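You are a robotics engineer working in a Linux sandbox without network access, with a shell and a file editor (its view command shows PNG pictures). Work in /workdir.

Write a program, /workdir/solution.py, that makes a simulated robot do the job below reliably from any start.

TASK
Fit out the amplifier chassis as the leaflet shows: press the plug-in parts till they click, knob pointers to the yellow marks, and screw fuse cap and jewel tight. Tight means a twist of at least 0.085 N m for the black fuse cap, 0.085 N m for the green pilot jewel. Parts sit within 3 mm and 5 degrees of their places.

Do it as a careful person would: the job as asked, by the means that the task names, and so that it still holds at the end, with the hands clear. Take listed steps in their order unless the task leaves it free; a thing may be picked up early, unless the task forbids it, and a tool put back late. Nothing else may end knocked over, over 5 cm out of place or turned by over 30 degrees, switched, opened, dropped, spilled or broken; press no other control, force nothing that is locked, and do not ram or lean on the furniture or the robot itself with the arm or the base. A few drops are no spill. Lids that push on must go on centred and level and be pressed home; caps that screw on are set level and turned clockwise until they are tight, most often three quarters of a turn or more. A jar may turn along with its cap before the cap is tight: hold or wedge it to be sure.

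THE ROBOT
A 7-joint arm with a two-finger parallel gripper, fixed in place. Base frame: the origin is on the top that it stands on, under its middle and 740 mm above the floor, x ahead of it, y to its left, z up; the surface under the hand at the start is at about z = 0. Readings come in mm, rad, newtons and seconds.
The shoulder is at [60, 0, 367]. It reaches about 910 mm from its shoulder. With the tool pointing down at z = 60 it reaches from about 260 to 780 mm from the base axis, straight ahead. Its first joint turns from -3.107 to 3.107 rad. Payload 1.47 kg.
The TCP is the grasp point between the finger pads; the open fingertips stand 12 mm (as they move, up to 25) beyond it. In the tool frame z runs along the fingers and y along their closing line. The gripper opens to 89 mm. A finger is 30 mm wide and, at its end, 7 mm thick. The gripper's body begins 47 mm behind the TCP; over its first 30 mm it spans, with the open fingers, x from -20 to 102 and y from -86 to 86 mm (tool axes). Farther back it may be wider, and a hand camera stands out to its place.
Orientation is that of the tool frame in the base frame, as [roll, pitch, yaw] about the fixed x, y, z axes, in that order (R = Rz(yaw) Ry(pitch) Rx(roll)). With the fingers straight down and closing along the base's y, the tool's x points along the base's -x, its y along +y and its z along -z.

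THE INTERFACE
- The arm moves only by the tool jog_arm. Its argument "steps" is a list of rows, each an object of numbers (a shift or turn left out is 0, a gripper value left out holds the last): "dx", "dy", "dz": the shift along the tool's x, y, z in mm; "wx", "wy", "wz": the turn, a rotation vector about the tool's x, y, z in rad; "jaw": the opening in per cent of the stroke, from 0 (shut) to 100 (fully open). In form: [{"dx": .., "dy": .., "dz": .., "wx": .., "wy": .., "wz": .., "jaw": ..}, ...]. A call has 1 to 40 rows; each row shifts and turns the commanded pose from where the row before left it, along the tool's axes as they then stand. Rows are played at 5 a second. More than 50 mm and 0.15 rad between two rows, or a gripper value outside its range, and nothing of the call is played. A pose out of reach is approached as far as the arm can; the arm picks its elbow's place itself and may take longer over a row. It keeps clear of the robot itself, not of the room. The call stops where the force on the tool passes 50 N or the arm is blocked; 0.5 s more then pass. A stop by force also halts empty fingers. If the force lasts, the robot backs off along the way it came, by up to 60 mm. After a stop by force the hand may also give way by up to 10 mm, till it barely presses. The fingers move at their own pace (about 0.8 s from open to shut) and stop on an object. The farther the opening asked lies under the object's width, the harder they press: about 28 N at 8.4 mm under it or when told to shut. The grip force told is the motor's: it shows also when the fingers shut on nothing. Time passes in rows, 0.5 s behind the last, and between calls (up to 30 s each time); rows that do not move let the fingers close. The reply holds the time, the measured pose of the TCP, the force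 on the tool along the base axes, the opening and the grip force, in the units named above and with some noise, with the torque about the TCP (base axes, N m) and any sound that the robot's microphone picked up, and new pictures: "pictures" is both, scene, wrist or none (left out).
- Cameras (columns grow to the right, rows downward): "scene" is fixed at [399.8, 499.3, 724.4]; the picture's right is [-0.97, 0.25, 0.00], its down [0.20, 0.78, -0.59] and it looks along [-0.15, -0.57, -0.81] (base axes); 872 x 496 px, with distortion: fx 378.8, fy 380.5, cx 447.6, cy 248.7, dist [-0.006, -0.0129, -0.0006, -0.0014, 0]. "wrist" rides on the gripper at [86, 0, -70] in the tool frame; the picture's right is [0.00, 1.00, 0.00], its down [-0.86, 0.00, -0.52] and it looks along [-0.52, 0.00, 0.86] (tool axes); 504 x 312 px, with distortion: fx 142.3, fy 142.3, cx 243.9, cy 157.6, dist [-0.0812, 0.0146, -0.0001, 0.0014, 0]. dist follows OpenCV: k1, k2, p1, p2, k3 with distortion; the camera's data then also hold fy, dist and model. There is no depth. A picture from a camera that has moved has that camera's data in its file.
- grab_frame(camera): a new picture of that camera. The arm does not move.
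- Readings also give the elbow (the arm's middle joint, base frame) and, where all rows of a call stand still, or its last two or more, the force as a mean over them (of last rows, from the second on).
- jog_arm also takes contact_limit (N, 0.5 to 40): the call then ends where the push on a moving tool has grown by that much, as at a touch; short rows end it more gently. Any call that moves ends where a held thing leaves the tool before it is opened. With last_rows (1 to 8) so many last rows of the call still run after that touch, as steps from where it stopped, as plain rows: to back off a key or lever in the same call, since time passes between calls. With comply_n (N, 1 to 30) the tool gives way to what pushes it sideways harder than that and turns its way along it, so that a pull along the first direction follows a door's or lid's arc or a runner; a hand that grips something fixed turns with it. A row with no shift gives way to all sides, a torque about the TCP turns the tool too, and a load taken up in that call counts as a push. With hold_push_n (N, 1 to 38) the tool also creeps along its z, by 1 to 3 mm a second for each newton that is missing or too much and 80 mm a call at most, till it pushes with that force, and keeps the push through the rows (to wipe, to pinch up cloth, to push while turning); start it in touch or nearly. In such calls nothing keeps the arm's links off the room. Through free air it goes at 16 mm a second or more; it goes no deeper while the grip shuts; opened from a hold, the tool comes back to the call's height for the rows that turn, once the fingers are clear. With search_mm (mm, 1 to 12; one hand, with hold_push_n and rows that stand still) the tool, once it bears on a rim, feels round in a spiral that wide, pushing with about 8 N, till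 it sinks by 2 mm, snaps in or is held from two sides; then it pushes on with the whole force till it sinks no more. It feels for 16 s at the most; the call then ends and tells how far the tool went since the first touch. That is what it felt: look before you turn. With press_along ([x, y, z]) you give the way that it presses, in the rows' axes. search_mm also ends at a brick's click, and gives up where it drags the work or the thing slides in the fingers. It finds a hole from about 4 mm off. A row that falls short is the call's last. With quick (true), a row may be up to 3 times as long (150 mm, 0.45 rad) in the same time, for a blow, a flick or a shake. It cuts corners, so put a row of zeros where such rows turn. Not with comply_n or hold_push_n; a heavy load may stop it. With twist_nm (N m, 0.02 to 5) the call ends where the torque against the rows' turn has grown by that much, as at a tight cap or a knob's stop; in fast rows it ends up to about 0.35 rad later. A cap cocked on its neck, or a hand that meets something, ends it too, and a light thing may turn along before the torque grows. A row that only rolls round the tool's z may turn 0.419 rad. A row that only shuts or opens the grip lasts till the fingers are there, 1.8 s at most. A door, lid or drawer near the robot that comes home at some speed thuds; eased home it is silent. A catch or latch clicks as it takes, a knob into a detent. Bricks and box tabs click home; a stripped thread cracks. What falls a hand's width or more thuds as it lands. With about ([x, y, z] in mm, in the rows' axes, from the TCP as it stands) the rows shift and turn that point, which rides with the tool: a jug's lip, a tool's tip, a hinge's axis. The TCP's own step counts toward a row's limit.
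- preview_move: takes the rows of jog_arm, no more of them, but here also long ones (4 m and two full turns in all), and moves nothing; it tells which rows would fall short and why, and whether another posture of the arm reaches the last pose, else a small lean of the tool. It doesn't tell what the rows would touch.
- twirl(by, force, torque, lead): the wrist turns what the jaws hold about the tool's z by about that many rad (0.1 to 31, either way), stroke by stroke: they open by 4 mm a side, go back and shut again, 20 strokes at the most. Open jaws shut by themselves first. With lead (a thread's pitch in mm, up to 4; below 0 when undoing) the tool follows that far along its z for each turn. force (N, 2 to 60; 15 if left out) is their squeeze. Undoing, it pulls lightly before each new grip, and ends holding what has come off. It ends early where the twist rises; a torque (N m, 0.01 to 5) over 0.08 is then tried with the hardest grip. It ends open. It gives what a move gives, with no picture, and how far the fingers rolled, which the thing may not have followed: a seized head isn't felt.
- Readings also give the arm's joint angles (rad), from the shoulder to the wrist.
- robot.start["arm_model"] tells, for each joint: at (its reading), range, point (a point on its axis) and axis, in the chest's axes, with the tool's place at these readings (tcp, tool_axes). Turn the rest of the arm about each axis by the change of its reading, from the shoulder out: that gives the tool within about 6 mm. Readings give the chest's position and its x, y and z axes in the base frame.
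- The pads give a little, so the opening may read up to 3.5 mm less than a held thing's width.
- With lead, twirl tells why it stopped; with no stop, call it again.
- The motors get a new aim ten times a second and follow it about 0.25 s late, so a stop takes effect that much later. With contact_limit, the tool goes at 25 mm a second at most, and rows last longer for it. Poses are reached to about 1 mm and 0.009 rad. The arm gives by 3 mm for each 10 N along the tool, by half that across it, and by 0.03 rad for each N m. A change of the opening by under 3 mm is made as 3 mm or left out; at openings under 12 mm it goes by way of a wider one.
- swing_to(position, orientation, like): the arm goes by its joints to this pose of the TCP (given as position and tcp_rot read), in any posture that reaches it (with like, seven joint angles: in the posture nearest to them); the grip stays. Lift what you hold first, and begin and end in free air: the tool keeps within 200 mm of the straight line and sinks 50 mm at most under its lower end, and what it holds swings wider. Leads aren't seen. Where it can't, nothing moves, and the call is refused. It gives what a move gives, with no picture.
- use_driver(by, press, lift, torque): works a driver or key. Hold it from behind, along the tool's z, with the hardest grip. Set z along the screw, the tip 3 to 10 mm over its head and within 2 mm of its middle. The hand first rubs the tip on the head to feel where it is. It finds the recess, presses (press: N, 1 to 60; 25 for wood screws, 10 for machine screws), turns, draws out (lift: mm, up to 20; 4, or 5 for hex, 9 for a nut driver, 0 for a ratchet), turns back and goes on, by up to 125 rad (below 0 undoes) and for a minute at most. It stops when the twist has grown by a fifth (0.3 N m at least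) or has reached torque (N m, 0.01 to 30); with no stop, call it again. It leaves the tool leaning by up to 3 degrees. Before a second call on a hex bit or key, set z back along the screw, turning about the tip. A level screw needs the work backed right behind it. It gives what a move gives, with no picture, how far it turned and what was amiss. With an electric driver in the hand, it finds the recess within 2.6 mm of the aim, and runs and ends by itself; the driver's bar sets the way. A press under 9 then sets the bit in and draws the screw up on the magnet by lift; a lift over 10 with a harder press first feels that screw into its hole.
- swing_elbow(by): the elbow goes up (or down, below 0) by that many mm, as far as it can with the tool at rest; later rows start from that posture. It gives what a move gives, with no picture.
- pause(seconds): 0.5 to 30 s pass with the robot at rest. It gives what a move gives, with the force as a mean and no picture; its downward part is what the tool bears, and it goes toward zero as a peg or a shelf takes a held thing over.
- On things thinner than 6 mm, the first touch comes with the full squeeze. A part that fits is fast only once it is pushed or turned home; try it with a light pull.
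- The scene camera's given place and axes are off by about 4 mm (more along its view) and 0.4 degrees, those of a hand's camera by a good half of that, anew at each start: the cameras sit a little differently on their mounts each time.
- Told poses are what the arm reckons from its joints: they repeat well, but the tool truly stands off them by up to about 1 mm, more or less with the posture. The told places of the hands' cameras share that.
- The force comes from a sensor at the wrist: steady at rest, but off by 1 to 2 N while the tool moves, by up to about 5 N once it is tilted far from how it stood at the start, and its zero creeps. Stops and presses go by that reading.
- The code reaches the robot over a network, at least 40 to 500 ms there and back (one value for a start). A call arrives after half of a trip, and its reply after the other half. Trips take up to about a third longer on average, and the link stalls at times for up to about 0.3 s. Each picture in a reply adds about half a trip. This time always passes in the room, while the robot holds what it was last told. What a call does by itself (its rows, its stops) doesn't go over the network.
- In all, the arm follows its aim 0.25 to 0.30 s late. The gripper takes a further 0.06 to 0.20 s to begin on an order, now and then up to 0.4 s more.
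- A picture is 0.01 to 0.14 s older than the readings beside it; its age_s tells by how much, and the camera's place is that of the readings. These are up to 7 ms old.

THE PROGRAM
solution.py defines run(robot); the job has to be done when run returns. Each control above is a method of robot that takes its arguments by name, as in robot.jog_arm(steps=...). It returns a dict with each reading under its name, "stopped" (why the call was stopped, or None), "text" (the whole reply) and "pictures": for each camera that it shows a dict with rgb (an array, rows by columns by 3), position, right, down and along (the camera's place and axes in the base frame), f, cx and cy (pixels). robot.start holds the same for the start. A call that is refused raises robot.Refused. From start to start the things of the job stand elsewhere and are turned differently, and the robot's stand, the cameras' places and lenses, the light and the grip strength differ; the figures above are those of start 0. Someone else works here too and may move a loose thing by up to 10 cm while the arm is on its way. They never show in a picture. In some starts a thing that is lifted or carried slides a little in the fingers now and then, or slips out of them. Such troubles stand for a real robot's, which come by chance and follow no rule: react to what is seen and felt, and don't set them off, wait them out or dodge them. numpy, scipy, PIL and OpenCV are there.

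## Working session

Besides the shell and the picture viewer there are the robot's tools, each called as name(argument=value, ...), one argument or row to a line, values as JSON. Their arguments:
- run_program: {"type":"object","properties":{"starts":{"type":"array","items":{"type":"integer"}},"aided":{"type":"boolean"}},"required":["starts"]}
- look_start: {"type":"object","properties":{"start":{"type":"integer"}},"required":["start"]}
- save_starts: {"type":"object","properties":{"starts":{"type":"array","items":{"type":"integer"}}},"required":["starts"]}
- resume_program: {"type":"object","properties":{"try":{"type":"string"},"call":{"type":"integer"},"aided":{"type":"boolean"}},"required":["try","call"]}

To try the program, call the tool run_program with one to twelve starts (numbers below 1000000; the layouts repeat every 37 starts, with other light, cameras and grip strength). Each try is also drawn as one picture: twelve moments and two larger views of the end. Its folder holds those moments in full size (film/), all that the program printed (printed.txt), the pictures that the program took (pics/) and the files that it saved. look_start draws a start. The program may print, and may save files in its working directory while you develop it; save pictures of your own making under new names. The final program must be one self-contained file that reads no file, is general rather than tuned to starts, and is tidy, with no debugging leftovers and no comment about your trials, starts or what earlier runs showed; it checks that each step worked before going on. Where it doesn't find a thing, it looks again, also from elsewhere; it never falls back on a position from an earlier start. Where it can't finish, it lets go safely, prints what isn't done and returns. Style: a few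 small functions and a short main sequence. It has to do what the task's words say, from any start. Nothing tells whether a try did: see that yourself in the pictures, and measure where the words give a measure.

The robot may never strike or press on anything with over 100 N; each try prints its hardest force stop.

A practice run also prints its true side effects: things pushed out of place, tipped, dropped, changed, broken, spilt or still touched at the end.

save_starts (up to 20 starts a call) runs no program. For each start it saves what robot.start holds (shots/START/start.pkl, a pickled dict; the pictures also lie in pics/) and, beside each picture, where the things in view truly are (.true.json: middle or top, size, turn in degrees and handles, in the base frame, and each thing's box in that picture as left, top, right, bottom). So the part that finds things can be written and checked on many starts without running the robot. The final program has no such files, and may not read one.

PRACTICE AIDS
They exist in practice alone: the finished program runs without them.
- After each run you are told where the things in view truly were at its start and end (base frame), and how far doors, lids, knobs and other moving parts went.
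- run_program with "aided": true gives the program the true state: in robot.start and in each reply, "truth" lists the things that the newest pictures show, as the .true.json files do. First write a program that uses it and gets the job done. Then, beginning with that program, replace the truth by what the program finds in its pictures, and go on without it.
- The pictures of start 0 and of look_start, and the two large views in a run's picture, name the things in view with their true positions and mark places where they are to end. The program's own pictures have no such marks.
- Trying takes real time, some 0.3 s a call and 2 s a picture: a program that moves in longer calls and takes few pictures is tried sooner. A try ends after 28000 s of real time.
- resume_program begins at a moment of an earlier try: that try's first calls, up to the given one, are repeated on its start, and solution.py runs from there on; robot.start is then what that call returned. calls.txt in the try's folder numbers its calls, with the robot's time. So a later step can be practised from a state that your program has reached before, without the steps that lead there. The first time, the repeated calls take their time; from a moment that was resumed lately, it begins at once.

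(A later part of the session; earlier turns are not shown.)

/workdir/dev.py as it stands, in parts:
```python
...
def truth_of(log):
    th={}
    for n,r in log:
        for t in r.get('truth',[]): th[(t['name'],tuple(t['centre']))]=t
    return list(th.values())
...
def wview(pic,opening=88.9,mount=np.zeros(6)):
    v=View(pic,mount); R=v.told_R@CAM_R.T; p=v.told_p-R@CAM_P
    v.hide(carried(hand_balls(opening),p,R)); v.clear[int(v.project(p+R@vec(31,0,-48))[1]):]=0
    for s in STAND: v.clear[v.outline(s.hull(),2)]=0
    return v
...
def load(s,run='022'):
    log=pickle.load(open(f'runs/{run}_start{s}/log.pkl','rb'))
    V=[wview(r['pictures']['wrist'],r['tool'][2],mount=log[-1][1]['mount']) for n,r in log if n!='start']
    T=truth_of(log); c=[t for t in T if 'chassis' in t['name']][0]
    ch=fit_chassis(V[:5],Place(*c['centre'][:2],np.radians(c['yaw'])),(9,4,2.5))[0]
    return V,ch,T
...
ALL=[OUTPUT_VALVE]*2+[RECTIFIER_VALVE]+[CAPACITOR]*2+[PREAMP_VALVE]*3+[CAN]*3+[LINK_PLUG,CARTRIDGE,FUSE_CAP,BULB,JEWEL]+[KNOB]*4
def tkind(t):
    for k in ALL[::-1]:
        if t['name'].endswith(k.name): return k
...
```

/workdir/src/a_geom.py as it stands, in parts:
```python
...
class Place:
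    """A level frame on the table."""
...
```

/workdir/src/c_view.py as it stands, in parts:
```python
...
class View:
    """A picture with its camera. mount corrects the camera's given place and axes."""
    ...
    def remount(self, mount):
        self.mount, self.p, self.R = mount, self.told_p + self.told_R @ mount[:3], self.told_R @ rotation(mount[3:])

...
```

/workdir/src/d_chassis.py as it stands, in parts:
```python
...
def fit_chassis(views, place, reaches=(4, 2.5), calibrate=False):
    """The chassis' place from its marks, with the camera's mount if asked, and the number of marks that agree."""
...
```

run_program(
  starts=[61,62,63,64,65,66,67,68,69,70,71,73],
  aided=true,
)

```text
start 61: the program ran to its end; ended at 218 s after 113 calls; force stops 0; side effects: none; picture: runs/025_start61/film.png
truly, at the start (base frame, mm): amplifier chassis middle [263.0, 127.0, 51.0], turned -94.0 degrees; blue filter capacitor middle [252.0, -176.0, 49.0], turned -38.0 degrees; blue filter capacitor middle [194.0, -310.0, 31.0], turned 42.0 degrees; white cartridge fuse middle [147.0, -123.0, 21.0], turned -90.0 degrees; black-based output valve middle [332.0, -123.0, 53.0], turned -90.0 degrees; black-based output valve middle [332.0, -180.0, 53.0], turned -90.0 degrees; brown-based rectifier valve middle [332.0, -237.0, 56.0], turned -90.0 degrees; preamp valve middle [398.0, 511.0, 11.0], turned 140.0 degrees; screening can middle [371.0, 570.0, 14.0], turned 130.0 degrees; preamp valve middle [268.0, 440.0, 41.0], turned -90.0 degrees; screening can middle [332.0, 440.0, 50.0], turned -90.0 degrees; preamp valve middle [268.0, 383.0, 41.0], turned -90.0 degrees; screening can middle [332.0, 383.0, 50.0], turned -90.0 degrees; cream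 pointer knob middle [207.0, 497.0, 28.0], turned -55.0 degrees; cream pointer knob middle [207.0, 383.0, 28.0], turned -110.0 degrees; cream pointer knob middle [138.0, 462.0, 28.0], turned -61.0 degrees
truly, at the end (base frame, mm): amplifier chassis middle [263.0, 127.0, 51.0], turned -94.0 degrees; blue filter capacitor middle [252.0, -176.0, 49.0], turned -38.0 degrees; blue filter capacitor middle [194.0, -310.0, 31.0], turned 42.0 degrees; white cartridge fuse middle [147.0, -123.0, 21.0], turned -90.0 degrees; black-based output valve middle [332.0, -123.0, 53.0], turned -90.0 degrees; black-based output valve middle [332.0, -180.0, 53.0], turned -90.0 degrees; brown-based rectifier valve middle [332.0, -237.0, 56.0], turned -90.0 degrees; preamp valve middle [398.0, 511.0, 11.0], turned 140.0 degrees; screening can middle [371.0, 570.0, 14.0], turned 130.0 degrees; preamp valve middle [268.0, 440.0, 41.0], turned -90.0 degrees; screening can middle [332.0, 440.0, 50.0], turned -90.0 degrees; preamp valve middle [268.0, 383.0, 41.0], turned -90.0 degrees; screening can middle [332.0, 383.0, 50.0], turned -90.0 degrees; cream pointer knob middle [207.0, 497.0, 28.0], turned -55.0 degrees; cream pointer knob middle [207.0, 383.0, 28.0], turned -110.0 degrees; cream pointer knob middle [138.0, 462.0, 28.0], turned -61.0 degrees
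chassis3 no view 0
[-2. -0.  2.] 62 21 35 117

start 62: the program ran to its end; ended at 170 s after 122 calls; force stops 0; side effects: none; picture: runs/025_start62/film.png
truly, at the start (base frame, mm): amplifier chassis middle [309.0, 166.0, 51.0], turned -89.0 degrees; blue filter capacitor middle [306.0, -137.0, 49.0], turned -155.0 degrees; blue filter capacitor middle [226.0, -270.0, 31.0], turned -112.0 degrees; white cartridge fuse middle [197.0, -73.0, 21.0], turned -90.0 degrees; black-based output valve middle [382.0, -73.0, 53.0], turned -90.0 degrees; black-based output valve middle [382.0, -130.0, 53.0], turned -90.0 degrees; brown-based rectifier valve middle [280.0, -249.0, 18.0], turned -128.0 degrees; preamp valve middle [432.0, 496.0, 10.0], turned -16.0 degrees; screening can middle [375.0, 547.0, 32.0], turned -50.0 degrees; preamp valve middle [318.0, 490.0, 41.0], turned -90.0 degrees; screening can middle [382.0, 490.0, 50.0], turned -90.0 degrees; preamp valve middle [318.0, 433.0, 41.0], turned -90.0 degrees; screening can middle [382.0, 433.0, 50.0], turned -90.0 degrees; cream pointer knob middle [257.0, 547.0, 28.0], turned -55.0 degrees; cream pointer knob middle [267.0, 422.0, 28.0], turned -74.0 degrees; cream pointer knob middle [197.0, 535.0, 28.0], turned -140.0 degrees
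truly, at the end (base frame, mm): amplifier chassis middle [309.0, 166.0, 51.0], turned -89.0 degrees; blue filter capacitor middle [306.0, -137.0, 49.0], turned -155.0 degrees; blue filter capacitor middle [226.0, -270.0, 31.0], turned -112.0 degrees; black-based output valve middle [382.0, -73.0, 53.0], turned -90.0 degrees; black-based output valve middle [382.0, -130.0, 53.0], turned -90.0 degrees; brown-based rectifier valve middle [280.0, -249.0, 18.0], turned -128.0 degrees; preamp valve middle [432.0, 496.0, 10.0], turned -16.0 degrees; screening can middle [375.0, 547.0, 32.0], turned -50.0 degrees; preamp valve middle [318.0, 490.0, 41.0], turned -90.0 degrees; screening can middle [382.0, 490.0, 50.0], turned -90.0 degrees; preamp valve middle [318.0, 433.0, 41.0], turned -90.0 degrees; screening can middle [382.0, 433.0, 50.0], turned -90.0 degrees; cream pointer knob middle [257.0, 547.0, 28.0], turned -55.0 degrees; cream pointer knob middle [267.0, 422.0, 28.0], turned -74.0 degrees; cream pointer knob middle [197.0, 535.0, 28.0], turned -140.0 degrees; cream pointer knob middle [145.0, 459.0, 10.0], turned -168.0 degrees
[-3.  4.  2.] 75 23 41 6

start 63: the program ran to its end; ended at 204 s after 137 calls; force stops 0; side effects: none; picture: runs/025_start63/film.png
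truly, at the start (base frame, mm): amplifier chassis middle [270.0, 180.0, 51.0], turned -90.0 degrees; blue filter capacitor middle [323.0, -29.0, 45.0], turned -2.0 degrees; blue filter capacitor middle [400.0, -255.0, 31.0], turned 167.0 degrees; black-based output valve middle [382.0, -73.0, 53.0], turned -90.0 degrees; black-based output valve middle [382.0, -130.0, 53.0], turned -90.0 degrees; brown-based rectifier valve middle [264.0, -255.0, 18.0], turned 92.0 degrees; preamp valve middle [431.0, 554.0, 11.0], turned -88.0 degrees; screening can middle [471.0, 443.0, 14.0], turned 111.0 degrees; preamp valve middle [318.0, 490.0, 41.0], turned -90.0 degrees; screening can middle [382.0, 490.0, 50.0], turned -90.0 degrees; preamp valve middle [318.0, 433.0, 41.0], turned -90.0 degrees; screening can middle [382.0, 433.0, 50.0], turned -90.0 degrees; cream pointer knob middle [257.0, 547.0, 28.0], turned -55.0 degrees; cream pointer knob middle [167.0, 387.0, 12.0], turned 147.0 degrees; cream pointer knob middle [129.0, 613.0, 10.0], turned 178.0 degrees; cream pointer knob middle [129.0, 493.0, 10.0], turned -26.0 degrees
truly, at the end (base frame, mm): amplifier chassis middle [270.0, 180.0, 51.0], turned -90.0 degrees; blue filter capacitor middle [323.0, -29.0, 45.0], turned -2.0 degrees; blue filter capacitor middle [400.0, -255.0, 31.0], turned 167.0 degrees; black-based output valve middle [382.0, -73.0, 53.0], turned -90.0 degrees; black-based output valve middle [382.0, -130.0, 53.0], turned -90.0 degrees; preamp valve middle [431.0, 554.0, 11.0], turned -88.0 degrees; screening can middle [471.0, 443.0, 14.0], turned 111.0 degrees; preamp valve middle [318.0, 490.0, 41.0], turned -90.0 degrees; screening can middle [382.0, 490.0, 50.0], turned -90.0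 degrees; preamp valve middle [318.0, 433.0, 41.0], turned -90.0 degrees; screening can middle [382.0, 433.0, 50.0], turned -90.0 degrees; cream pointer knob middle [257.0, 547.0, 28.0], turned -55.0 degrees; cream pointer knob middle [167.0, 387.0, 12.0], turned 147.0 degrees; cream pointer knob middle [129.0, 613.0, 10.0], turned 178.0 degrees; cream pointer knob middle [129.0, 493.0, 10.0], turned -26.0 degrees; small valve block middle [290.0, 490.0, 9.0], turned -90.0 degrees
[ 3. -0.  0.] 78 27 45 9

start 64: the program ran to its end; ended at 187 s after 130 calls; force stops 0; side effects: none; picture: runs/025_start64/film.png
truly, at the start (base frame, mm): amplifier chassis middle [270.0, 180.0, 51.0], turned -90.0 degrees; blue filter capacitor middle [333.0, -115.0, 49.0], turned -27.0 degrees; blue filter capacitor middle [274.0, -277.0, 31.0], turned -28.0 degrees; black-based output valve middle [382.0, -73.0, 53.0], turned -90.0 degrees; black-based output valve middle [382.0, -130.0, 53.0], turned -90.0 degrees; brown-based rectifier valve middle [405.0, -259.0, 18.0], turned -132.0 degrees; preamp valve middle [444.0, 514.0, 11.0], turned -123.0 degrees; screening can middle [381.0, 569.0, 32.0], turned -15.0 degrees; preamp valve middle [318.0, 490.0, 41.0], turned -90.0 degrees; screening can middle [367.0, 496.0, 32.0], turned -53.0 degrees; preamp valve middle [307.0, 388.0, 11.0], turned -71.0 degrees; screening can middle [382.0, 433.0, 50.0], turned -90.0 degrees; cream pointer knob middle [257.0, 547.0, 28.0], turned -55.0 degrees; cream pointer knob middle [194.0, 409.0, 28.0], turned -58.0 degrees; cream pointer knob middle [134.0, 570.0, 10.0], turned -103.0 degrees; cream pointer knob middle [122.0, 476.0, 10.0], turned -94.0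 degrees
truly, at the end (base frame, mm): amplifier chassis middle [270.0, 180.0, 51.0], turned -90.0 degrees; blue filter capacitor middle [333.0, -115.0, 49.0], turned -27.0 degrees; blue filter capacitor middle [274.0, -277.0, 31.0], turned -28.0 degrees; black-based output valve middle [382.0, -73.0, 53.0], turned -90.0 degrees; black-based output valve middle [382.0, -130.0, 53.0], turned -90.0 degrees; brown-based rectifier valve middle [405.0, -259.0, 18.0], turned -132.0 degrees; preamp valve middle [444.0, 514.0, 11.0], turned -123.0 degrees; screening can middle [381.0, 569.0, 32.0], turned -15.0 degrees; preamp valve middle [318.0, 490.0, 41.0], turned -90.0 degrees; screening can middle [367.0, 496.0, 32.0], turned -53.0 degrees; preamp valve middle [307.0, 388.0, 11.0], turned -71.0 degrees; screening can middle [382.0, 433.0, 50.0], turned -90.0 degrees; cream pointer knob middle [257.0, 547.0, 28.0], turned -55.0 degrees; cream pointer knob middle [194.0, 409.0, 28.0], turned -58.0 degrees; cream pointer knob middle [134.0, 570.0, 10.0], turned -103.0 degrees; cream pointer knob middle [122.0, 476.0, 10.0], turned -94.0 degrees
[ 4. -8. -2.] 79 27 45 6

start 65: the program ran to its end; ended at 207 s after 124 calls; force stops 0; side effects: none; picture: runs/025_start65/film.png
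truly, at the start (base frame, mm): amplifier chassis middle [270.0, 230.0, 51.0], turned -90.0 degrees; blue filter capacitor middle [313.0, 3.0, 49.0], turned 137.0 degrees; blue filter capacitor middle [375.0, -225.0, 31.0], turned 4.0 degrees; black-based output valve middle [382.0, -23.0, 53.0], turned -90.0 degrees; black-based output valve middle [382.0, -80.0, 53.0], turned -90.0 degrees; brown-based rectifier valve middle [302.0, -205.0, 18.0], turned -72.0 degrees; preamp valve middle [334.0, 653.0, 11.0], turned -15.0 degrees; screening can middle [457.0, 641.0, 14.0], turned 105.0 degrees; preamp valve middle [318.0, 540.0, 41.0], turned -90.0 degrees; screening can middle [382.0, 540.0, 50.0], turned -90.0 degrees; preamp valve middle [318.0, 483.0, 41.0], turned -90.0 degrees; screening can middle [364.0, 468.0, 32.0], turned 59.0 degrees; cream pointer knob middle [257.0, 597.0, 28.0], turned -55.0 degrees; cream pointer knob middle [202.0, 478.0, 28.0], turned -134.0 degrees; cream pointer knob middle [145.0, 562.0, 10.0], turned -152.0 degrees; cream pointer knob middle [116.0, 506.0, 10.0], turned 16.0 degrees
truly, at the end (base frame, mm): amplifier chassis middle [270.0, 230.0, 51.0], turned -90.0 degrees; blue filter capacitor middle [313.0, 3.0, 49.0], turned 137.0 degrees; blue filter capacitor middle [375.0, -225.0, 31.0], turned 4.0 degrees; black-based output valve middle [382.0, -23.0, 53.0], turned -90.0 degrees; black-based output valve middle [382.0, -80.0, 53.0], turned -90.0 degrees; brown-based rectifier valve middle [302.0, -205.0, 18.0], turned -72.0 degrees; preamp valve middle [334.0, 653.0, 11.0], turned -15.0 degrees; screening can middle [457.0, 641.0, 14.0], turned 105.0 degrees; preamp valve middle [318.0, 540.0, 41.0], turned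 -90.0 degrees; screening can middle [382.0, 540.0, 50.0], turned -90.0 degrees; preamp valve middle [318.0, 483.0, 41.0], turned -90.0 degrees; screening can middle [364.0, 468.0, 32.0], turned 59.0 degrees; cream pointer knob middle [257.0, 597.0, 28.0], turned -55.0 degrees; cream pointer knob middle [202.0, 478.0, 28.0], turned -134.0 degrees; cream pointer knob middle [145.0, 562.0, 10.0], turned -152.0 degrees; cream pointer knob middle [116.0, 506.0, 10.0], turned 16.0 degrees
[ 2. -5.  0.] 78 25 43 7

start 66: the program ran to its end; ended at 203 s after 120 calls; force stops 0; side effects: none; picture: runs/025_start66/film.png
truly, at the start (base frame, mm): amplifier chassis middle [275.0, 169.0, 51.0], turned -88.0 degrees; blue filter capacitor middle [332.0, -109.0, 49.0], turned 157.0 degrees; blue filter capacitor middle [340.0, -258.0, 31.0], turned 1.0 degrees; white cartridge fuse middle [197.0, -73.0, 21.0], turned -90.0 degrees; black-based output valve middle [382.0, -73.0, 53.0], turned -90.0 degrees; black-based output valve middle [382.0, -130.0, 53.0], turned -90.0 degrees; brown-based rectifier valve middle [272.0, -246.0, 18.0], turned -48.0 degrees; preamp valve middle [466.0, 560.0, 11.0], turned -107.0 degrees; screening can middle [341.0, 614.0, 14.0], turned 116.0 degrees; preamp valve middle [318.0, 490.0, 41.0], turned -90.0 degrees; screening can middle [382.0, 490.0, 50.0], turned -90.0 degrees; preamp valve middle [318.0, 433.0, 41.0], turned -90.0 degrees; screening can middle [401.0, 431.0, 32.0], turned 96.0 degrees; cream pointer knob middle [257.0, 547.0, 28.0], turned -55.0 degrees; cream pointer knob middle [257.0, 433.0, 28.0], turned -110.0 degrees; cream pointer knob middle [128.0, 506.0, 10.0], turned 170.0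 degrees
truly, at the end (base frame, mm): amplifier chassis middle [275.0, 169.0, 51.0], turned -88.0 degrees; blue filter capacitor middle [332.0, -109.0, 49.0], turned 157.0 degrees; blue filter capacitor middle [340.0, -258.0, 31.0], turned 1.0 degrees; white cartridge fuse middle [197.0, -73.0, 21.0], turned -90.0 degrees; black-based output valve middle [382.0, -73.0, 53.0], turned -90.0 degrees; black-based output valve middle [382.0, -130.0, 53.0], turned -90.0 degrees; brown-based rectifier valve middle [272.0, -246.0, 18.0], turned -48.0 degrees; preamp valve middle [466.0, 560.0, 11.0], turned -107.0 degrees; screening can middle [341.0, 614.0, 14.0], turned 116.0 degrees; preamp valve middle [318.0, 490.0, 41.0], turned -90.0 degrees; screening can middle [382.0, 490.0, 50.0], turned -90.0 degrees; preamp valve middle [318.0, 433.0, 41.0], turned -90.0 degrees; screening can middle [401.0, 431.0, 32.0], turned 96.0 degrees; cream pointer knob middle [257.0, 547.0, 28.0], turned -55.0 degrees; cream pointer knob middle [257.0, 433.0, 28.0], turned -110.0 degrees; cream pointer knob middle [128.0, 506.0, 10.0], turned 170.0 degrees
[-2.  1.  0.] 74 23 41 8

start 67: the program ran to its end; ended at 190 s after 124 calls; force stops 0; side effects: none; picture: runs/025_start67/film.png
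truly, at the start (base frame, mm): amplifier chassis middle [318.0, -64.0, 51.0], turned -135.0 degrees; blue filter capacitor middle [171.0, -273.0, 49.0], turned -134.0 degrees; blue filter capacitor middle [143.0, -395.0, 49.0], turned -10.0 degrees; white cartridge fuse middle [84.0, -189.0, 21.0], turned -134.0 degrees; black-based output valve middle [217.0, -318.0, 53.0], turned -134.0 degrees; black-based output valve middle [177.0, -359.0, 53.0], turned -134.0 degrees; brown-based rectifier valve middle [-20.0, -388.0, 18.0], turned 105.0 degrees; preamp valve middle [743.0, 122.0, 11.0], turned 84.0 degrees; screening can middle [614.0, -54.0, 14.0], turned 83.0 degrees; preamp valve middle [571.0, 122.0, 41.0], turned -135.0 degrees; screening can middle [617.0, 76.0, 50.0], turned -135.0 degrees; screening can middle [549.0, -11.0, 24.0], turned -172.0 degrees; cream pointer knob middle [569.0, 205.0, 28.0], turned -100.0 degrees; cream pointer knob middle [515.0, 124.0, 28.0], turned -30.0 degrees; cream pointer knob middle [538.0, 302.0, 10.0], turned -30.0 degrees; cream pointer knob middle [446.0, 235.0, 10.0], turned 62.0 degrees
truly, at the end (base frame, mm): amplifier chassis middle [318.0, -64.0, 51.0], turned -135.0 degrees; blue filter capacitor middle [171.0, -273.0, 49.0], turned -134.0 degrees; blue filter capacitor middle [143.0, -395.0, 49.0], turned -10.0 degrees; white cartridge fuse middle [84.0, -189.0, 21.0], turned -134.0 degrees; black-based output valve middle [217.0, -318.0, 53.0], turned -134.0 degrees; black-based output valve middle [177.0, -359.0, 53.0], turned -134.0 degrees; brown-based rectifier valve middle [-20.0, -388.0, 18.0], turned 105.0 degrees; preamp valve middle [743.0, 122.0, 11.0], turned 84.0 degrees; screening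 can middle [614.0, -54.0, 14.0], turned 83.0 degrees; preamp valve middle [571.0, 122.0, 41.0], turned -135.0 degrees; screening can middle [617.0, 76.0, 50.0], turned -135.0 degrees; preamp valve middle [513.0, 36.0, 11.0], turned 124.0 degrees; screening can middle [549.0, -11.0, 24.0], turned -172.0 degrees; cream pointer knob middle [569.0, 205.0, 28.0], turned -100.0 degrees; cream pointer knob middle [515.0, 124.0, 28.0], turned -30.0 degrees; cream pointer knob middle [538.0, 302.0, 10.0], turned -30.0 degrees
chassis3 no view 0
[51. 49.  0.] 65 23 40 6

start 68: the program ran to its end; ended at 177 s after 126 calls; force stops 0; side effects: none; picture: runs/025_start68/film.png
truly, at the start (base frame, mm): amplifier chassis middle [255.0, 269.0, 51.0], turned -93.0 degrees; blue filter capacitor middle [318.0, 27.0, 49.0], turned -90.0 degrees; blue filter capacitor middle [268.0, -186.0, 31.0], turned 142.0 degrees; black-based output valve middle [382.0, 27.0, 53.0], turned -90.0 degrees; black-based output valve middle [382.0, -30.0, 53.0], turned -90.0 degrees; brown-based rectifier valve middle [412.0, -177.0, 18.0], turned -148.0 degrees; preamp valve middle [455.0, 621.0, 11.0], turned 174.0 degrees; screening can middle [452.0, 672.0, 14.0], turned 161.0 degrees; preamp valve middle [318.0, 590.0, 41.0], turned -90.0 degrees; screening can middle [382.0, 590.0, 50.0], turned -90.0 degrees; preamp valve middle [318.0, 533.0, 41.0], turned -90.0 degrees; screening can middle [382.0, 533.0, 50.0], turned -90.0 degrees; cream pointer knob middle [257.0, 647.0, 28.0], turned -55.0 degrees; cream pointer knob middle [277.0, 471.0, 10.0], turned -114.0 degrees; cream pointer knob middle [99.0, 608.0, 12.0], turned -100.0 degrees; cream pointer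 knob middle [139.0, 692.0, 10.0], turned 12.0 degrees
truly, at the end (base frame, mm): amplifier chassis middle [255.0, 269.0, 51.0], turned -93.0 degrees; blue filter capacitor middle [318.0, 27.0, 49.0], turned -90.0 degrees; blue filter capacitor middle [268.0, -186.0, 31.0], turned 142.0 degrees; black-based output valve middle [382.0, 27.0, 53.0], turned -90.0 degrees; black-based output valve middle [382.0, -30.0, 53.0], turned -90.0 degrees; brown-based rectifier valve middle [412.0, -177.0, 18.0], turned -148.0 degrees; preamp valve middle [455.0, 621.0, 11.0], turned 174.0 degrees; screening can middle [452.0, 672.0, 14.0], turned 161.0 degrees; preamp valve middle [318.0, 590.0, 41.0], turned -90.0 degrees; screening can middle [382.0, 590.0, 50.0], turned -90.0 degrees; preamp valve middle [318.0, 533.0, 41.0], turned -90.0 degrees; screening can middle [382.0, 533.0, 50.0], turned -90.0 degrees; cream pointer knob middle [257.0, 647.0, 28.0], turned -55.0 degrees; cream pointer knob middle [277.0, 471.0, 10.0], turned -114.0 degrees; cream pointer knob middle [99.0, 608.0, 12.0], turned -100.0 degrees; cream pointer knob middle [139.0, 692.0, 10.0], turned 12.0 degrees
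[ 0. -0.  3.] 80 23 41 8

start 69: the program ran to its end; ended at 192 s after 120 calls; force stops 0; side effects: none; picture: runs/025_start69/film.png
truly, at the start (base frame, mm): amplifier chassis middle [315.0, 65.0, 51.0], turned -88.0 degrees; blue filter capacitor middle [313.0, -219.0, 49.0], turned -6.0 degrees; blue filter capacitor middle [309.0, -283.0, 49.0], turned -80.0 degrees; white cartridge fuse middle [197.0, -173.0, 21.0], turned -90.0 degrees; black-based output valve middle [382.0, -173.0, 53.0], turned -90.0 degrees; black-based output valve middle [382.0, -230.0, 53.0], turned -90.0 degrees; brown-based rectifier valve middle [357.0, -371.0, 18.0], turned 47.0 degrees; preamp valve middle [445.0, 419.0, 11.0], turned 153.0 degrees; screening can middle [456.0, 503.0, 14.0], turned 129.0 degrees; preamp valve middle [318.0, 390.0, 41.0], turned -90.0 degrees; screening can middle [382.0, 390.0, 50.0], turned -90.0 degrees; preamp valve middle [318.0, 333.0, 41.0], turned -90.0 degrees; screening can middle [382.0, 333.0, 50.0], turned -90.0 degrees; cream pointer knob middle [257.0, 447.0, 28.0], turned -55.0 degrees; cream pointer knob middle [259.0, 318.0, 28.0], turned -55.0 degrees; cream pointer knob middle [136.0, 457.0, 10.0], turned 20.0 degrees
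truly, at the end (base frame, mm): amplifier chassis middle [315.0, 65.0, 51.0], turned -88.0 degrees; blue filter capacitor middle [313.0, -219.0, 49.0], turned -6.0 degrees; blue filter capacitor middle [309.0, -283.0, 49.0], turned -80.0 degrees; white cartridge fuse middle [197.0, -173.0, 21.0], turned -90.0 degrees; black-based output valve middle [382.0, -173.0, 53.0], turned -90.0 degrees; black-based output valve middle [382.0, -230.0, 53.0], turned -90.0 degrees; brown-based rectifier valve middle [357.0, -371.0, 18.0], turned 47.0 degrees; preamp valve middle [445.0, 419.0, 11.0], turned 153.0 degrees; screening can middle [456.0, 503.0, 14.0], turned 129.0 degrees; preamp valve middle [318.0, 390.0, 41.0], turned -90.0 degrees; screening can middle [382.0, 390.0, 50.0], turned -90.0 degrees; preamp valve middle [318.0, 333.0, 41.0], turned -90.0 degrees; screening can middle [382.0, 333.0, 50.0], turned -90.0 degrees; cream pointer knob middle [257.0, 447.0, 28.0], turned -55.0 degrees; cream pointer knob middle [259.0, 318.0, 28.0], turned -55.0 degrees; cream pointer knob middle [136.0, 457.0, 10.0], turned 20.0 degrees
[-1.  2.  0.] 84 22 40 7

start 70: the program ran to its end; ended at 184 s after 128 calls; force stops 0; side effects: none; picture: runs/025_start70/film.png
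truly, at the start (base frame, mm): amplifier chassis middle [250.0, 224.0, 51.0], turned -86.0 degrees; blue filter capacitor middle [306.0, -25.0, 49.0], turned 51.0 degrees; blue filter capacitor middle [270.0, -218.0, 31.0], turned 108.0 degrees; white cartridge fuse middle [197.0, -23.0, 21.0], turned -90.0 degrees; black-based output valve middle [382.0, -23.0, 53.0], turned -90.0 degrees; black-based output valve middle [382.0, -80.0, 53.0], turned -90.0 degrees; brown-based rectifier valve middle [423.0, -211.0, 18.0], turned -90.0 degrees; preamp valve middle [321.0, 657.0, 11.0], turned -67.0 degrees; screening can middle [450.0, 582.0, 14.0], turned 105.0 degrees; preamp valve middle [318.0, 540.0, 41.0], turned -90.0 degrees; screening can middle [387.0, 531.0, 32.0], turned 49.0 degrees; preamp valve middle [318.0, 483.0, 41.0], turned -90.0 degrees; screening can middle [372.0, 465.0, 32.0], turned 95.0 degrees; cream pointer knob middle [257.0, 597.0, 28.0], turned -55.0 degrees; cream pointer knob middle [231.0, 545.0, 28.0], turned 46.0 degrees; cream pointer knob middle [142.0, 554.0, 10.0], turned -92.0 degrees
truly, at the end (base frame, mm): amplifier chassis middle [250.0, 224.0, 51.0], turned -86.0 degrees; blue filter capacitor middle [306.0, -25.0, 49.0], turned 51.0 degrees; blue filter capacitor middle [270.0, -218.0, 31.0], turned 108.0 degrees; white cartridge fuse middle [197.0, -23.0, 21.0], turned -90.0 degrees; black-based output valve middle [382.0, -23.0, 53.0], turned -90.0 degrees; black-based output valve middle [382.0, -80.0, 53.0], turned -90.0 degrees; brown-based rectifier valve middle [423.0, -211.0, 18.0], turned -90.0 degrees; preamp valve middle [321.0, 657.0, 11.0], turned -67.0 degrees; screening can middle [450.0, 582.0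, 14.0], turned 105.0 degrees; preamp valve middle [318.0, 540.0, 41.0], turned -90.0 degrees; screening can middle [387.0, 531.0, 32.0], turned 49.0 degrees; preamp valve middle [318.0, 483.0, 41.0], turned -90.0 degrees; screening can middle [372.0, 465.0, 32.0], turned 95.0 degrees; cream pointer knob middle [257.0, 597.0, 28.0], turned -55.0 degrees; cream pointer knob middle [231.0, 545.0, 28.0], turned 46.0 degrees; cream pointer knob middle [142.0, 554.0, 10.0], turned -92.0 degrees
[-4. -2.  1.] 89 25 43 6

start 71: the program ran to its end; ended at 177 s after 133 calls; force stops 0; side effects: none; picture: runs/025_start71/film.png
truly, at the start (base frame, mm): amplifier chassis middle [270.0, 180.0, 51.0], turned -90.0 degrees; blue filter capacitor middle [403.0, 3.0, 31.0], turned 62.0 degrees; blue filter capacitor middle [274.0, -168.0, 49.0], turned 51.0 degrees; black-based output valve middle [382.0, -73.0, 53.0], turned -90.0 degrees; black-based output valve middle [382.0, -130.0, 53.0], turned -90.0 degrees; brown-based rectifier valve middle [390.0, -274.0, 18.0], turned 95.0 degrees; preamp valve middle [408.0, 613.0, 11.0], turned 0.0 degrees; screening can middle [329.0, 554.0, 32.0], turned -14.0 degrees; preamp valve middle [318.0, 490.0, 41.0], turned -90.0 degrees; screening can middle [382.0, 490.0, 50.0], turned -90.0 degrees; preamp valve middle [331.0, 388.0, 11.0], turned -12.0 degrees; screening can middle [382.0, 433.0, 50.0], turned -90.0 degrees; cream pointer knob middle [257.0, 547.0, 28.0], turned -55.0 degrees; cream pointer knob middle [243.0, 485.0, 28.0], turned -1.0 degrees; cream pointer knob middle [117.0, 440.0, 10.0], turned -80.0 degrees; cream pointer knob middle [172.0, 440.0, 28.0], turned 47.0 degrees
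truly, at the end (base frame, mm): amplifier chassis middle [270.0, 180.0, 51.0], turned -90.0 degrees; blue filter capacitor middle [403.0, 3.0, 31.0], turned 62.0 degrees; blue filter capacitor middle [274.0, -168.0, 49.0], turned 51.0 degrees; white cartridge fuse middle [197.0, -73.0, 21.0], turned -90.0 degrees; black-based output valve middle [382.0, -73.0, 53.0], turned -90.0 degrees; black-based output valve middle [382.0, -130.0, 53.0], turned -90.0 degrees; brown-based rectifier valve middle [390.0, -274.0, 18.0], turned 95.0 degrees; preamp valve middle [408.0, 613.0, 11.0], turned 0.0 degrees; screening can middle [329.0, 554.0, 32.0], turned -14.0 degrees; preamp valve middle [318.0, 490.0, 41.0], turned -90.0 degrees; screening can middle [382.0, 490.0, 50.0], turned -90.0 degrees; preamp valve middle [331.0, 388.0, 11.0], turned -12.0 degrees; screening can middle [382.0, 433.0, 50.0], turned -90.0 degrees; cream pointer knob middle [257.0, 547.0, 28.0], turned -55.0 degrees; cream pointer knob middle [243.0, 485.0, 28.0], turned -1.0 degrees; cream pointer knob middle [117.0, 440.0, 10.0], turned -80.0 degrees
[1. 1. 0.] 75 26 44 8

start 73: the program ran to its end; ended at 194 s after 126 calls; force stops 0; side effects: none; picture: runs/025_start73/film.png
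truly, at the start (base frame, mm): amplifier chassis middle [307.0, 77.0, 51.0], turned -95.0 degrees; blue filter capacitor middle [316.0, -197.0, 49.0], turned -97.0 degrees; blue filter capacitor middle [334.0, -314.0, 49.0], turned 152.0 degrees; white cartridge fuse middle [197.0, -173.0, 21.0], turned -90.0 degrees; black-based output valve middle [382.0, -173.0, 53.0], turned -90.0 degrees; black-based output valve middle [382.0, -230.0, 53.0], turned -90.0 degrees; brown-based rectifier valve middle [346.0, -373.0, 18.0], turned -65.0 degrees; preamp valve middle [315.0, 508.0, 10.0], turned -148.0 degrees; screening can middle [358.0, 619.0, 14.0], turned -87.0 degrees; preamp valve middle [318.0, 390.0, 41.0], turned -90.0 degrees; screening can middle [382.0, 390.0, 50.0], turned -90.0 degrees; preamp valve middle [318.0, 333.0, 41.0], turned -90.0 degrees; screening can middle [388.0, 343.0, 32.0], turned 169.0 degrees; cream pointer knob middle [257.0, 447.0, 28.0], turned -55.0 degrees; cream pointer knob middle [257.0, 333.0, 28.0], turned -110.0 degrees; cream pointer knob middle [127.0, 398.0, 10.0], turned -144.0 degrees
truly, at the end (base frame, mm): amplifier chassis middle [307.0, 77.0, 51.0], turned -95.0 degrees; blue filter capacitor middle [316.0, -197.0, 49.0], turned -97.0 degrees; blue filter capacitor middle [334.0, -314.0, 49.0], turned 152.0 degrees; white cartridge fuse middle [197.0, -173.0, 21.0], turned -90.0 degrees; black-based output valve middle [382.0, -173.0, 53.0], turned -90.0 degrees; black-based output valve middle [382.0, -230.0, 53.0], turned -90.0 degrees; brown-based rectifier valve middle [346.0, -373.0, 18.0], turned -65.0 degrees; preamp valve middle [315.0, 508.0, 10.0], turned -148.0 degrees; screening can middle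 [358.0, 619.0, 14.0], turned -87.0 degrees; preamp valve middle [318.0, 390.0, 41.0], turned -90.0 degrees; screening can middle [382.0, 390.0, 50.0], turned -90.0 degrees; preamp valve middle [318.0, 333.0, 41.0], turned -90.0 degrees; screening can middle [388.0, 343.0, 32.0], turned 169.0 degrees; cream pointer knob middle [257.0, 447.0, 28.0], turned -55.0 degrees; cream pointer knob middle [257.0, 333.0, 28.0], turned -110.0 degrees; cream pointer knob middle [127.0, 398.0, 10.0], turned -144.0 degrees
[2. 3. 0.] 86 25 43 10
```

```bash
cd /workdir; cat tools_sheet.py; mkdir -p data; cat > prep.py <<'E'
from dev import *
for d in sorted(glob.glob('runs/02[345]_start*'))[int(sys.argv[1])::2]:
    s=int(d.split('start')[1]); log=pickle.load(open(d+'/log.pkl','rb'))
    V=[wview(r['pictures']['wrist'],r['tool'][2] if 'tool' in r else 88.9,mount=log[-1][1]['mount']) for n,r in log]
    T=truth_of(log); c=[t for t in T if 'chassis' in t['name']][0]
    ch,n=fit_chassis(V[2:],Place(*c['centre'][:2],np.radians(c['yaw'])),(4,2.5),True)
    for v in V: v.remount(V[2].mount)
    sc=log[0][1]['pictures']['scene']
    pickle.dump(dict(views=[v.__dict__ for v in V],ch=ch.pose,T=T,scene=sc),open(f'data/{s}.pkl','wb'))
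    print(s,n,(ch.pose[:2]-c['centre'][:2]).round(1),len(T),sorted({t['name'] for t in T if not tkind(t)}-{'amplifier chassis'}),[k.name for k in dict.fromkeys(ALL) if sum(tkind(t) is k for t in T)!=ALL.count(k)])
E
cat >> dev.py <<'E'
STARTS=[s for s in range(37,74) if s!=72]
def data(s):
    d=pickle.load(open(f'/workdir/data/{s}.pkl','rb')); V=[]
    for x in d['views']: v=View.__new__(View); v.__dict__.update(x); V.append(v)
    return V,Place(*d['ch']),d['T']
E
export OMP_NUM_THREADS=1 OPENBLAS_NUM_THREADS=1; (python3 prep.py 0 > /tmp/o1 2>&1 & python3 prep.py 1 > /tmp/o2 2>&1; wait); cat /tmp/o1 /tmp/o2 | sort -n | sed "s/'//g;s/ valve block/B/g" | cut -c1-150
python3 - <<'E'
from dev import *
ims=[]
for s in (37,44,48,61,67,56):
    V,ch,T=data(s); ims+=[V[1].rgb[...,::-1],V[8].rgb[...,::-1]]
cv2.imwrite('v/a.png',np.vstack([np.hstack(ims[i:i+3]) for i in range(0,12,3)]))
E
```

```text
import sys,cv2,numpy as np
def sheet(files,out,cols=2,scale=1.0,label=True):
    ims=[cv2.imread(f) if isinstance(f,str) else f for f in files]
    ims=[cv2.resize(i,None,fx=scale,fy=scale,interpolation=cv2.INTER_CUBIC if scale>1 else cv2.INTER_AREA) for i in ims]
    h=max(i.shape[0] for i in ims);w=max(i.shape[1] for i in ims)
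    rows=(len(ims)+cols-1)//cols
    S=np.zeros((rows*h,cols*w,3),np.uint8)
    for k,i in enumerate(ims):
        r,c=divmod(k,cols);S[r*h:r*h+i.shape[0],c*w:c*w+i.shape[1]]=i
        if label and isinstance(files[k],str): cv2.putText(S,files[k][-32:],(c*w+3,r*h+14),0,0.45,(0,255,255),1)
    cv2.imwrite(out,S)
if __name__=='__main__':
    sheet(sys.argv[4:],sys.argv[1],int(sys.argv[2]),float(sys.argv[3]))
37 141 [-0.5  1.1] 17 [] [link plug, fuse cap, pilot bulb, jewel]
38 121 [-1. -1.] 16 [] [link plug, fuse cap, pilot bulb, jewel, knob]
39 145 [-0.   0.9] 17 [] [link plug, fuse cap, pilot bulb, jewel]
40 160 [-0.3  0.7] 17 [] [link plug, fuse cap, pilot bulb, jewel]
41 157 [-2.   0.1] 16 [] [link plug, fuse cap, pilot bulb, jewel, knob]
42 164 [-1.2  0.8] 16 [] [link plug, fuse cap, pilot bulb, jewel, knob]
43 157 [-0.4 -0.6] 16 [] [link plug, fuse cap, pilot bulb, jewel, knob]
44 167 [ 0.1 -0.2] 16 [] [link plug, fuse cap, pilot bulb, jewel, knob]
45 168 [-0.4 -0.5] 17 [] [link plug, fuse cap, pilot bulb, jewel]
46 154 [0.3 0.1] 17 [] [link plug, fuse cap, pilot bulb, jewel]
47 125 [-1.9 -0.2] 17 [] [link plug, fuse cap, pilot bulb, jewel]
48 199 [-0.3 -0.1] 17 [] [link plug, fuse cap, pilot bulb, jewel]
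49 151 [-2.1  0.4] 16 [] [link plug, fuse cap, pilot bulb, jewel, knob]
50 124 [-0.5 -0.1] 16 [] [link plug, fuse cap, pilot bulb, jewel, knob]
51 208 [-0.7  0.7] 17 [] [link plug, fuse cap, pilot bulb, jewel]
52 158 [-0.1 -0.7] 17 [] [link plug, fuse cap, pilot bulb, jewel]
53 167 [-2.  -0.5] 16 [] [link plug, fuse cap, pilot bulb, jewel, knob]
54 158 [-2.3 -0.7] 17 [] [link plug, fuse cap, pilot bulb, jewel]
55 164 [-1.7 -1.2] 17 [] [link plug, fuse cap, pilot bulb, jewel]
56 163 [-0.7 -1.7] 17 [] [link plug, fuse cap, pilot bulb, jewel]
57 152 [-0.3 -0.3] 17 [] [link plug, fuse cap, pilot bulb, jewel]
58 141 [-0.7  1.1] 17 [] [link plug, fuse cap, pilot bulb, jewel]
59 151 [-0.6  1.3] 17 [] [link plug, fuse cap, pilot bulb, jewel]
60 157 [-0. -1.] 17 [] [link plug, fuse cap, pilot bulb, jewel]
61 112 [-1.6 -1.1] 16 [] [link plug, fuse cap, pilot bulb, jewel, knob]
62 130 [-1.3  1.3] 17 [] [link plug, fuse cap, pilot bulb, jewel]
63 126 [-0.8 -0.4] 17 [] [link plug, fuse cap, pilot bulb, jewel]
64 164 [-0.  -0.9] 17 [] [link plug, fuse cap, pilot bulb, jewel]
65 212 [-1.2 -0.9] 17 [] [link plug, fuse cap, pilot bulb, jewel]
66 141 [-0.6  0.6] 16 [] [link plug, fuse cap, pilot bulb, jewel, knob]
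67 149 [-0.4  1.8] 17 [] [link plug, fuse cap, pilot bulb, jewel]
68 131 [-0.1  0.1] 17 [] [link plug, fuse cap, pilot bulb, jewel]
69 178 [-0.  -0.4] 16 [] [link plug, fuse cap, pilot bulb, jewel, knob]
70 134 [-1.1 -1.2] 16 [] [link plug, fuse cap, pilot bulb, jewel, knob]
71 122 [-1.8  0.5] 17 [] [link plug, fuse cap, pilot bulb, jewel]
73 140 [-0.8  0.7] 16 [] [link plug, fuse cap, pilot bulb, jewel, knob]
```

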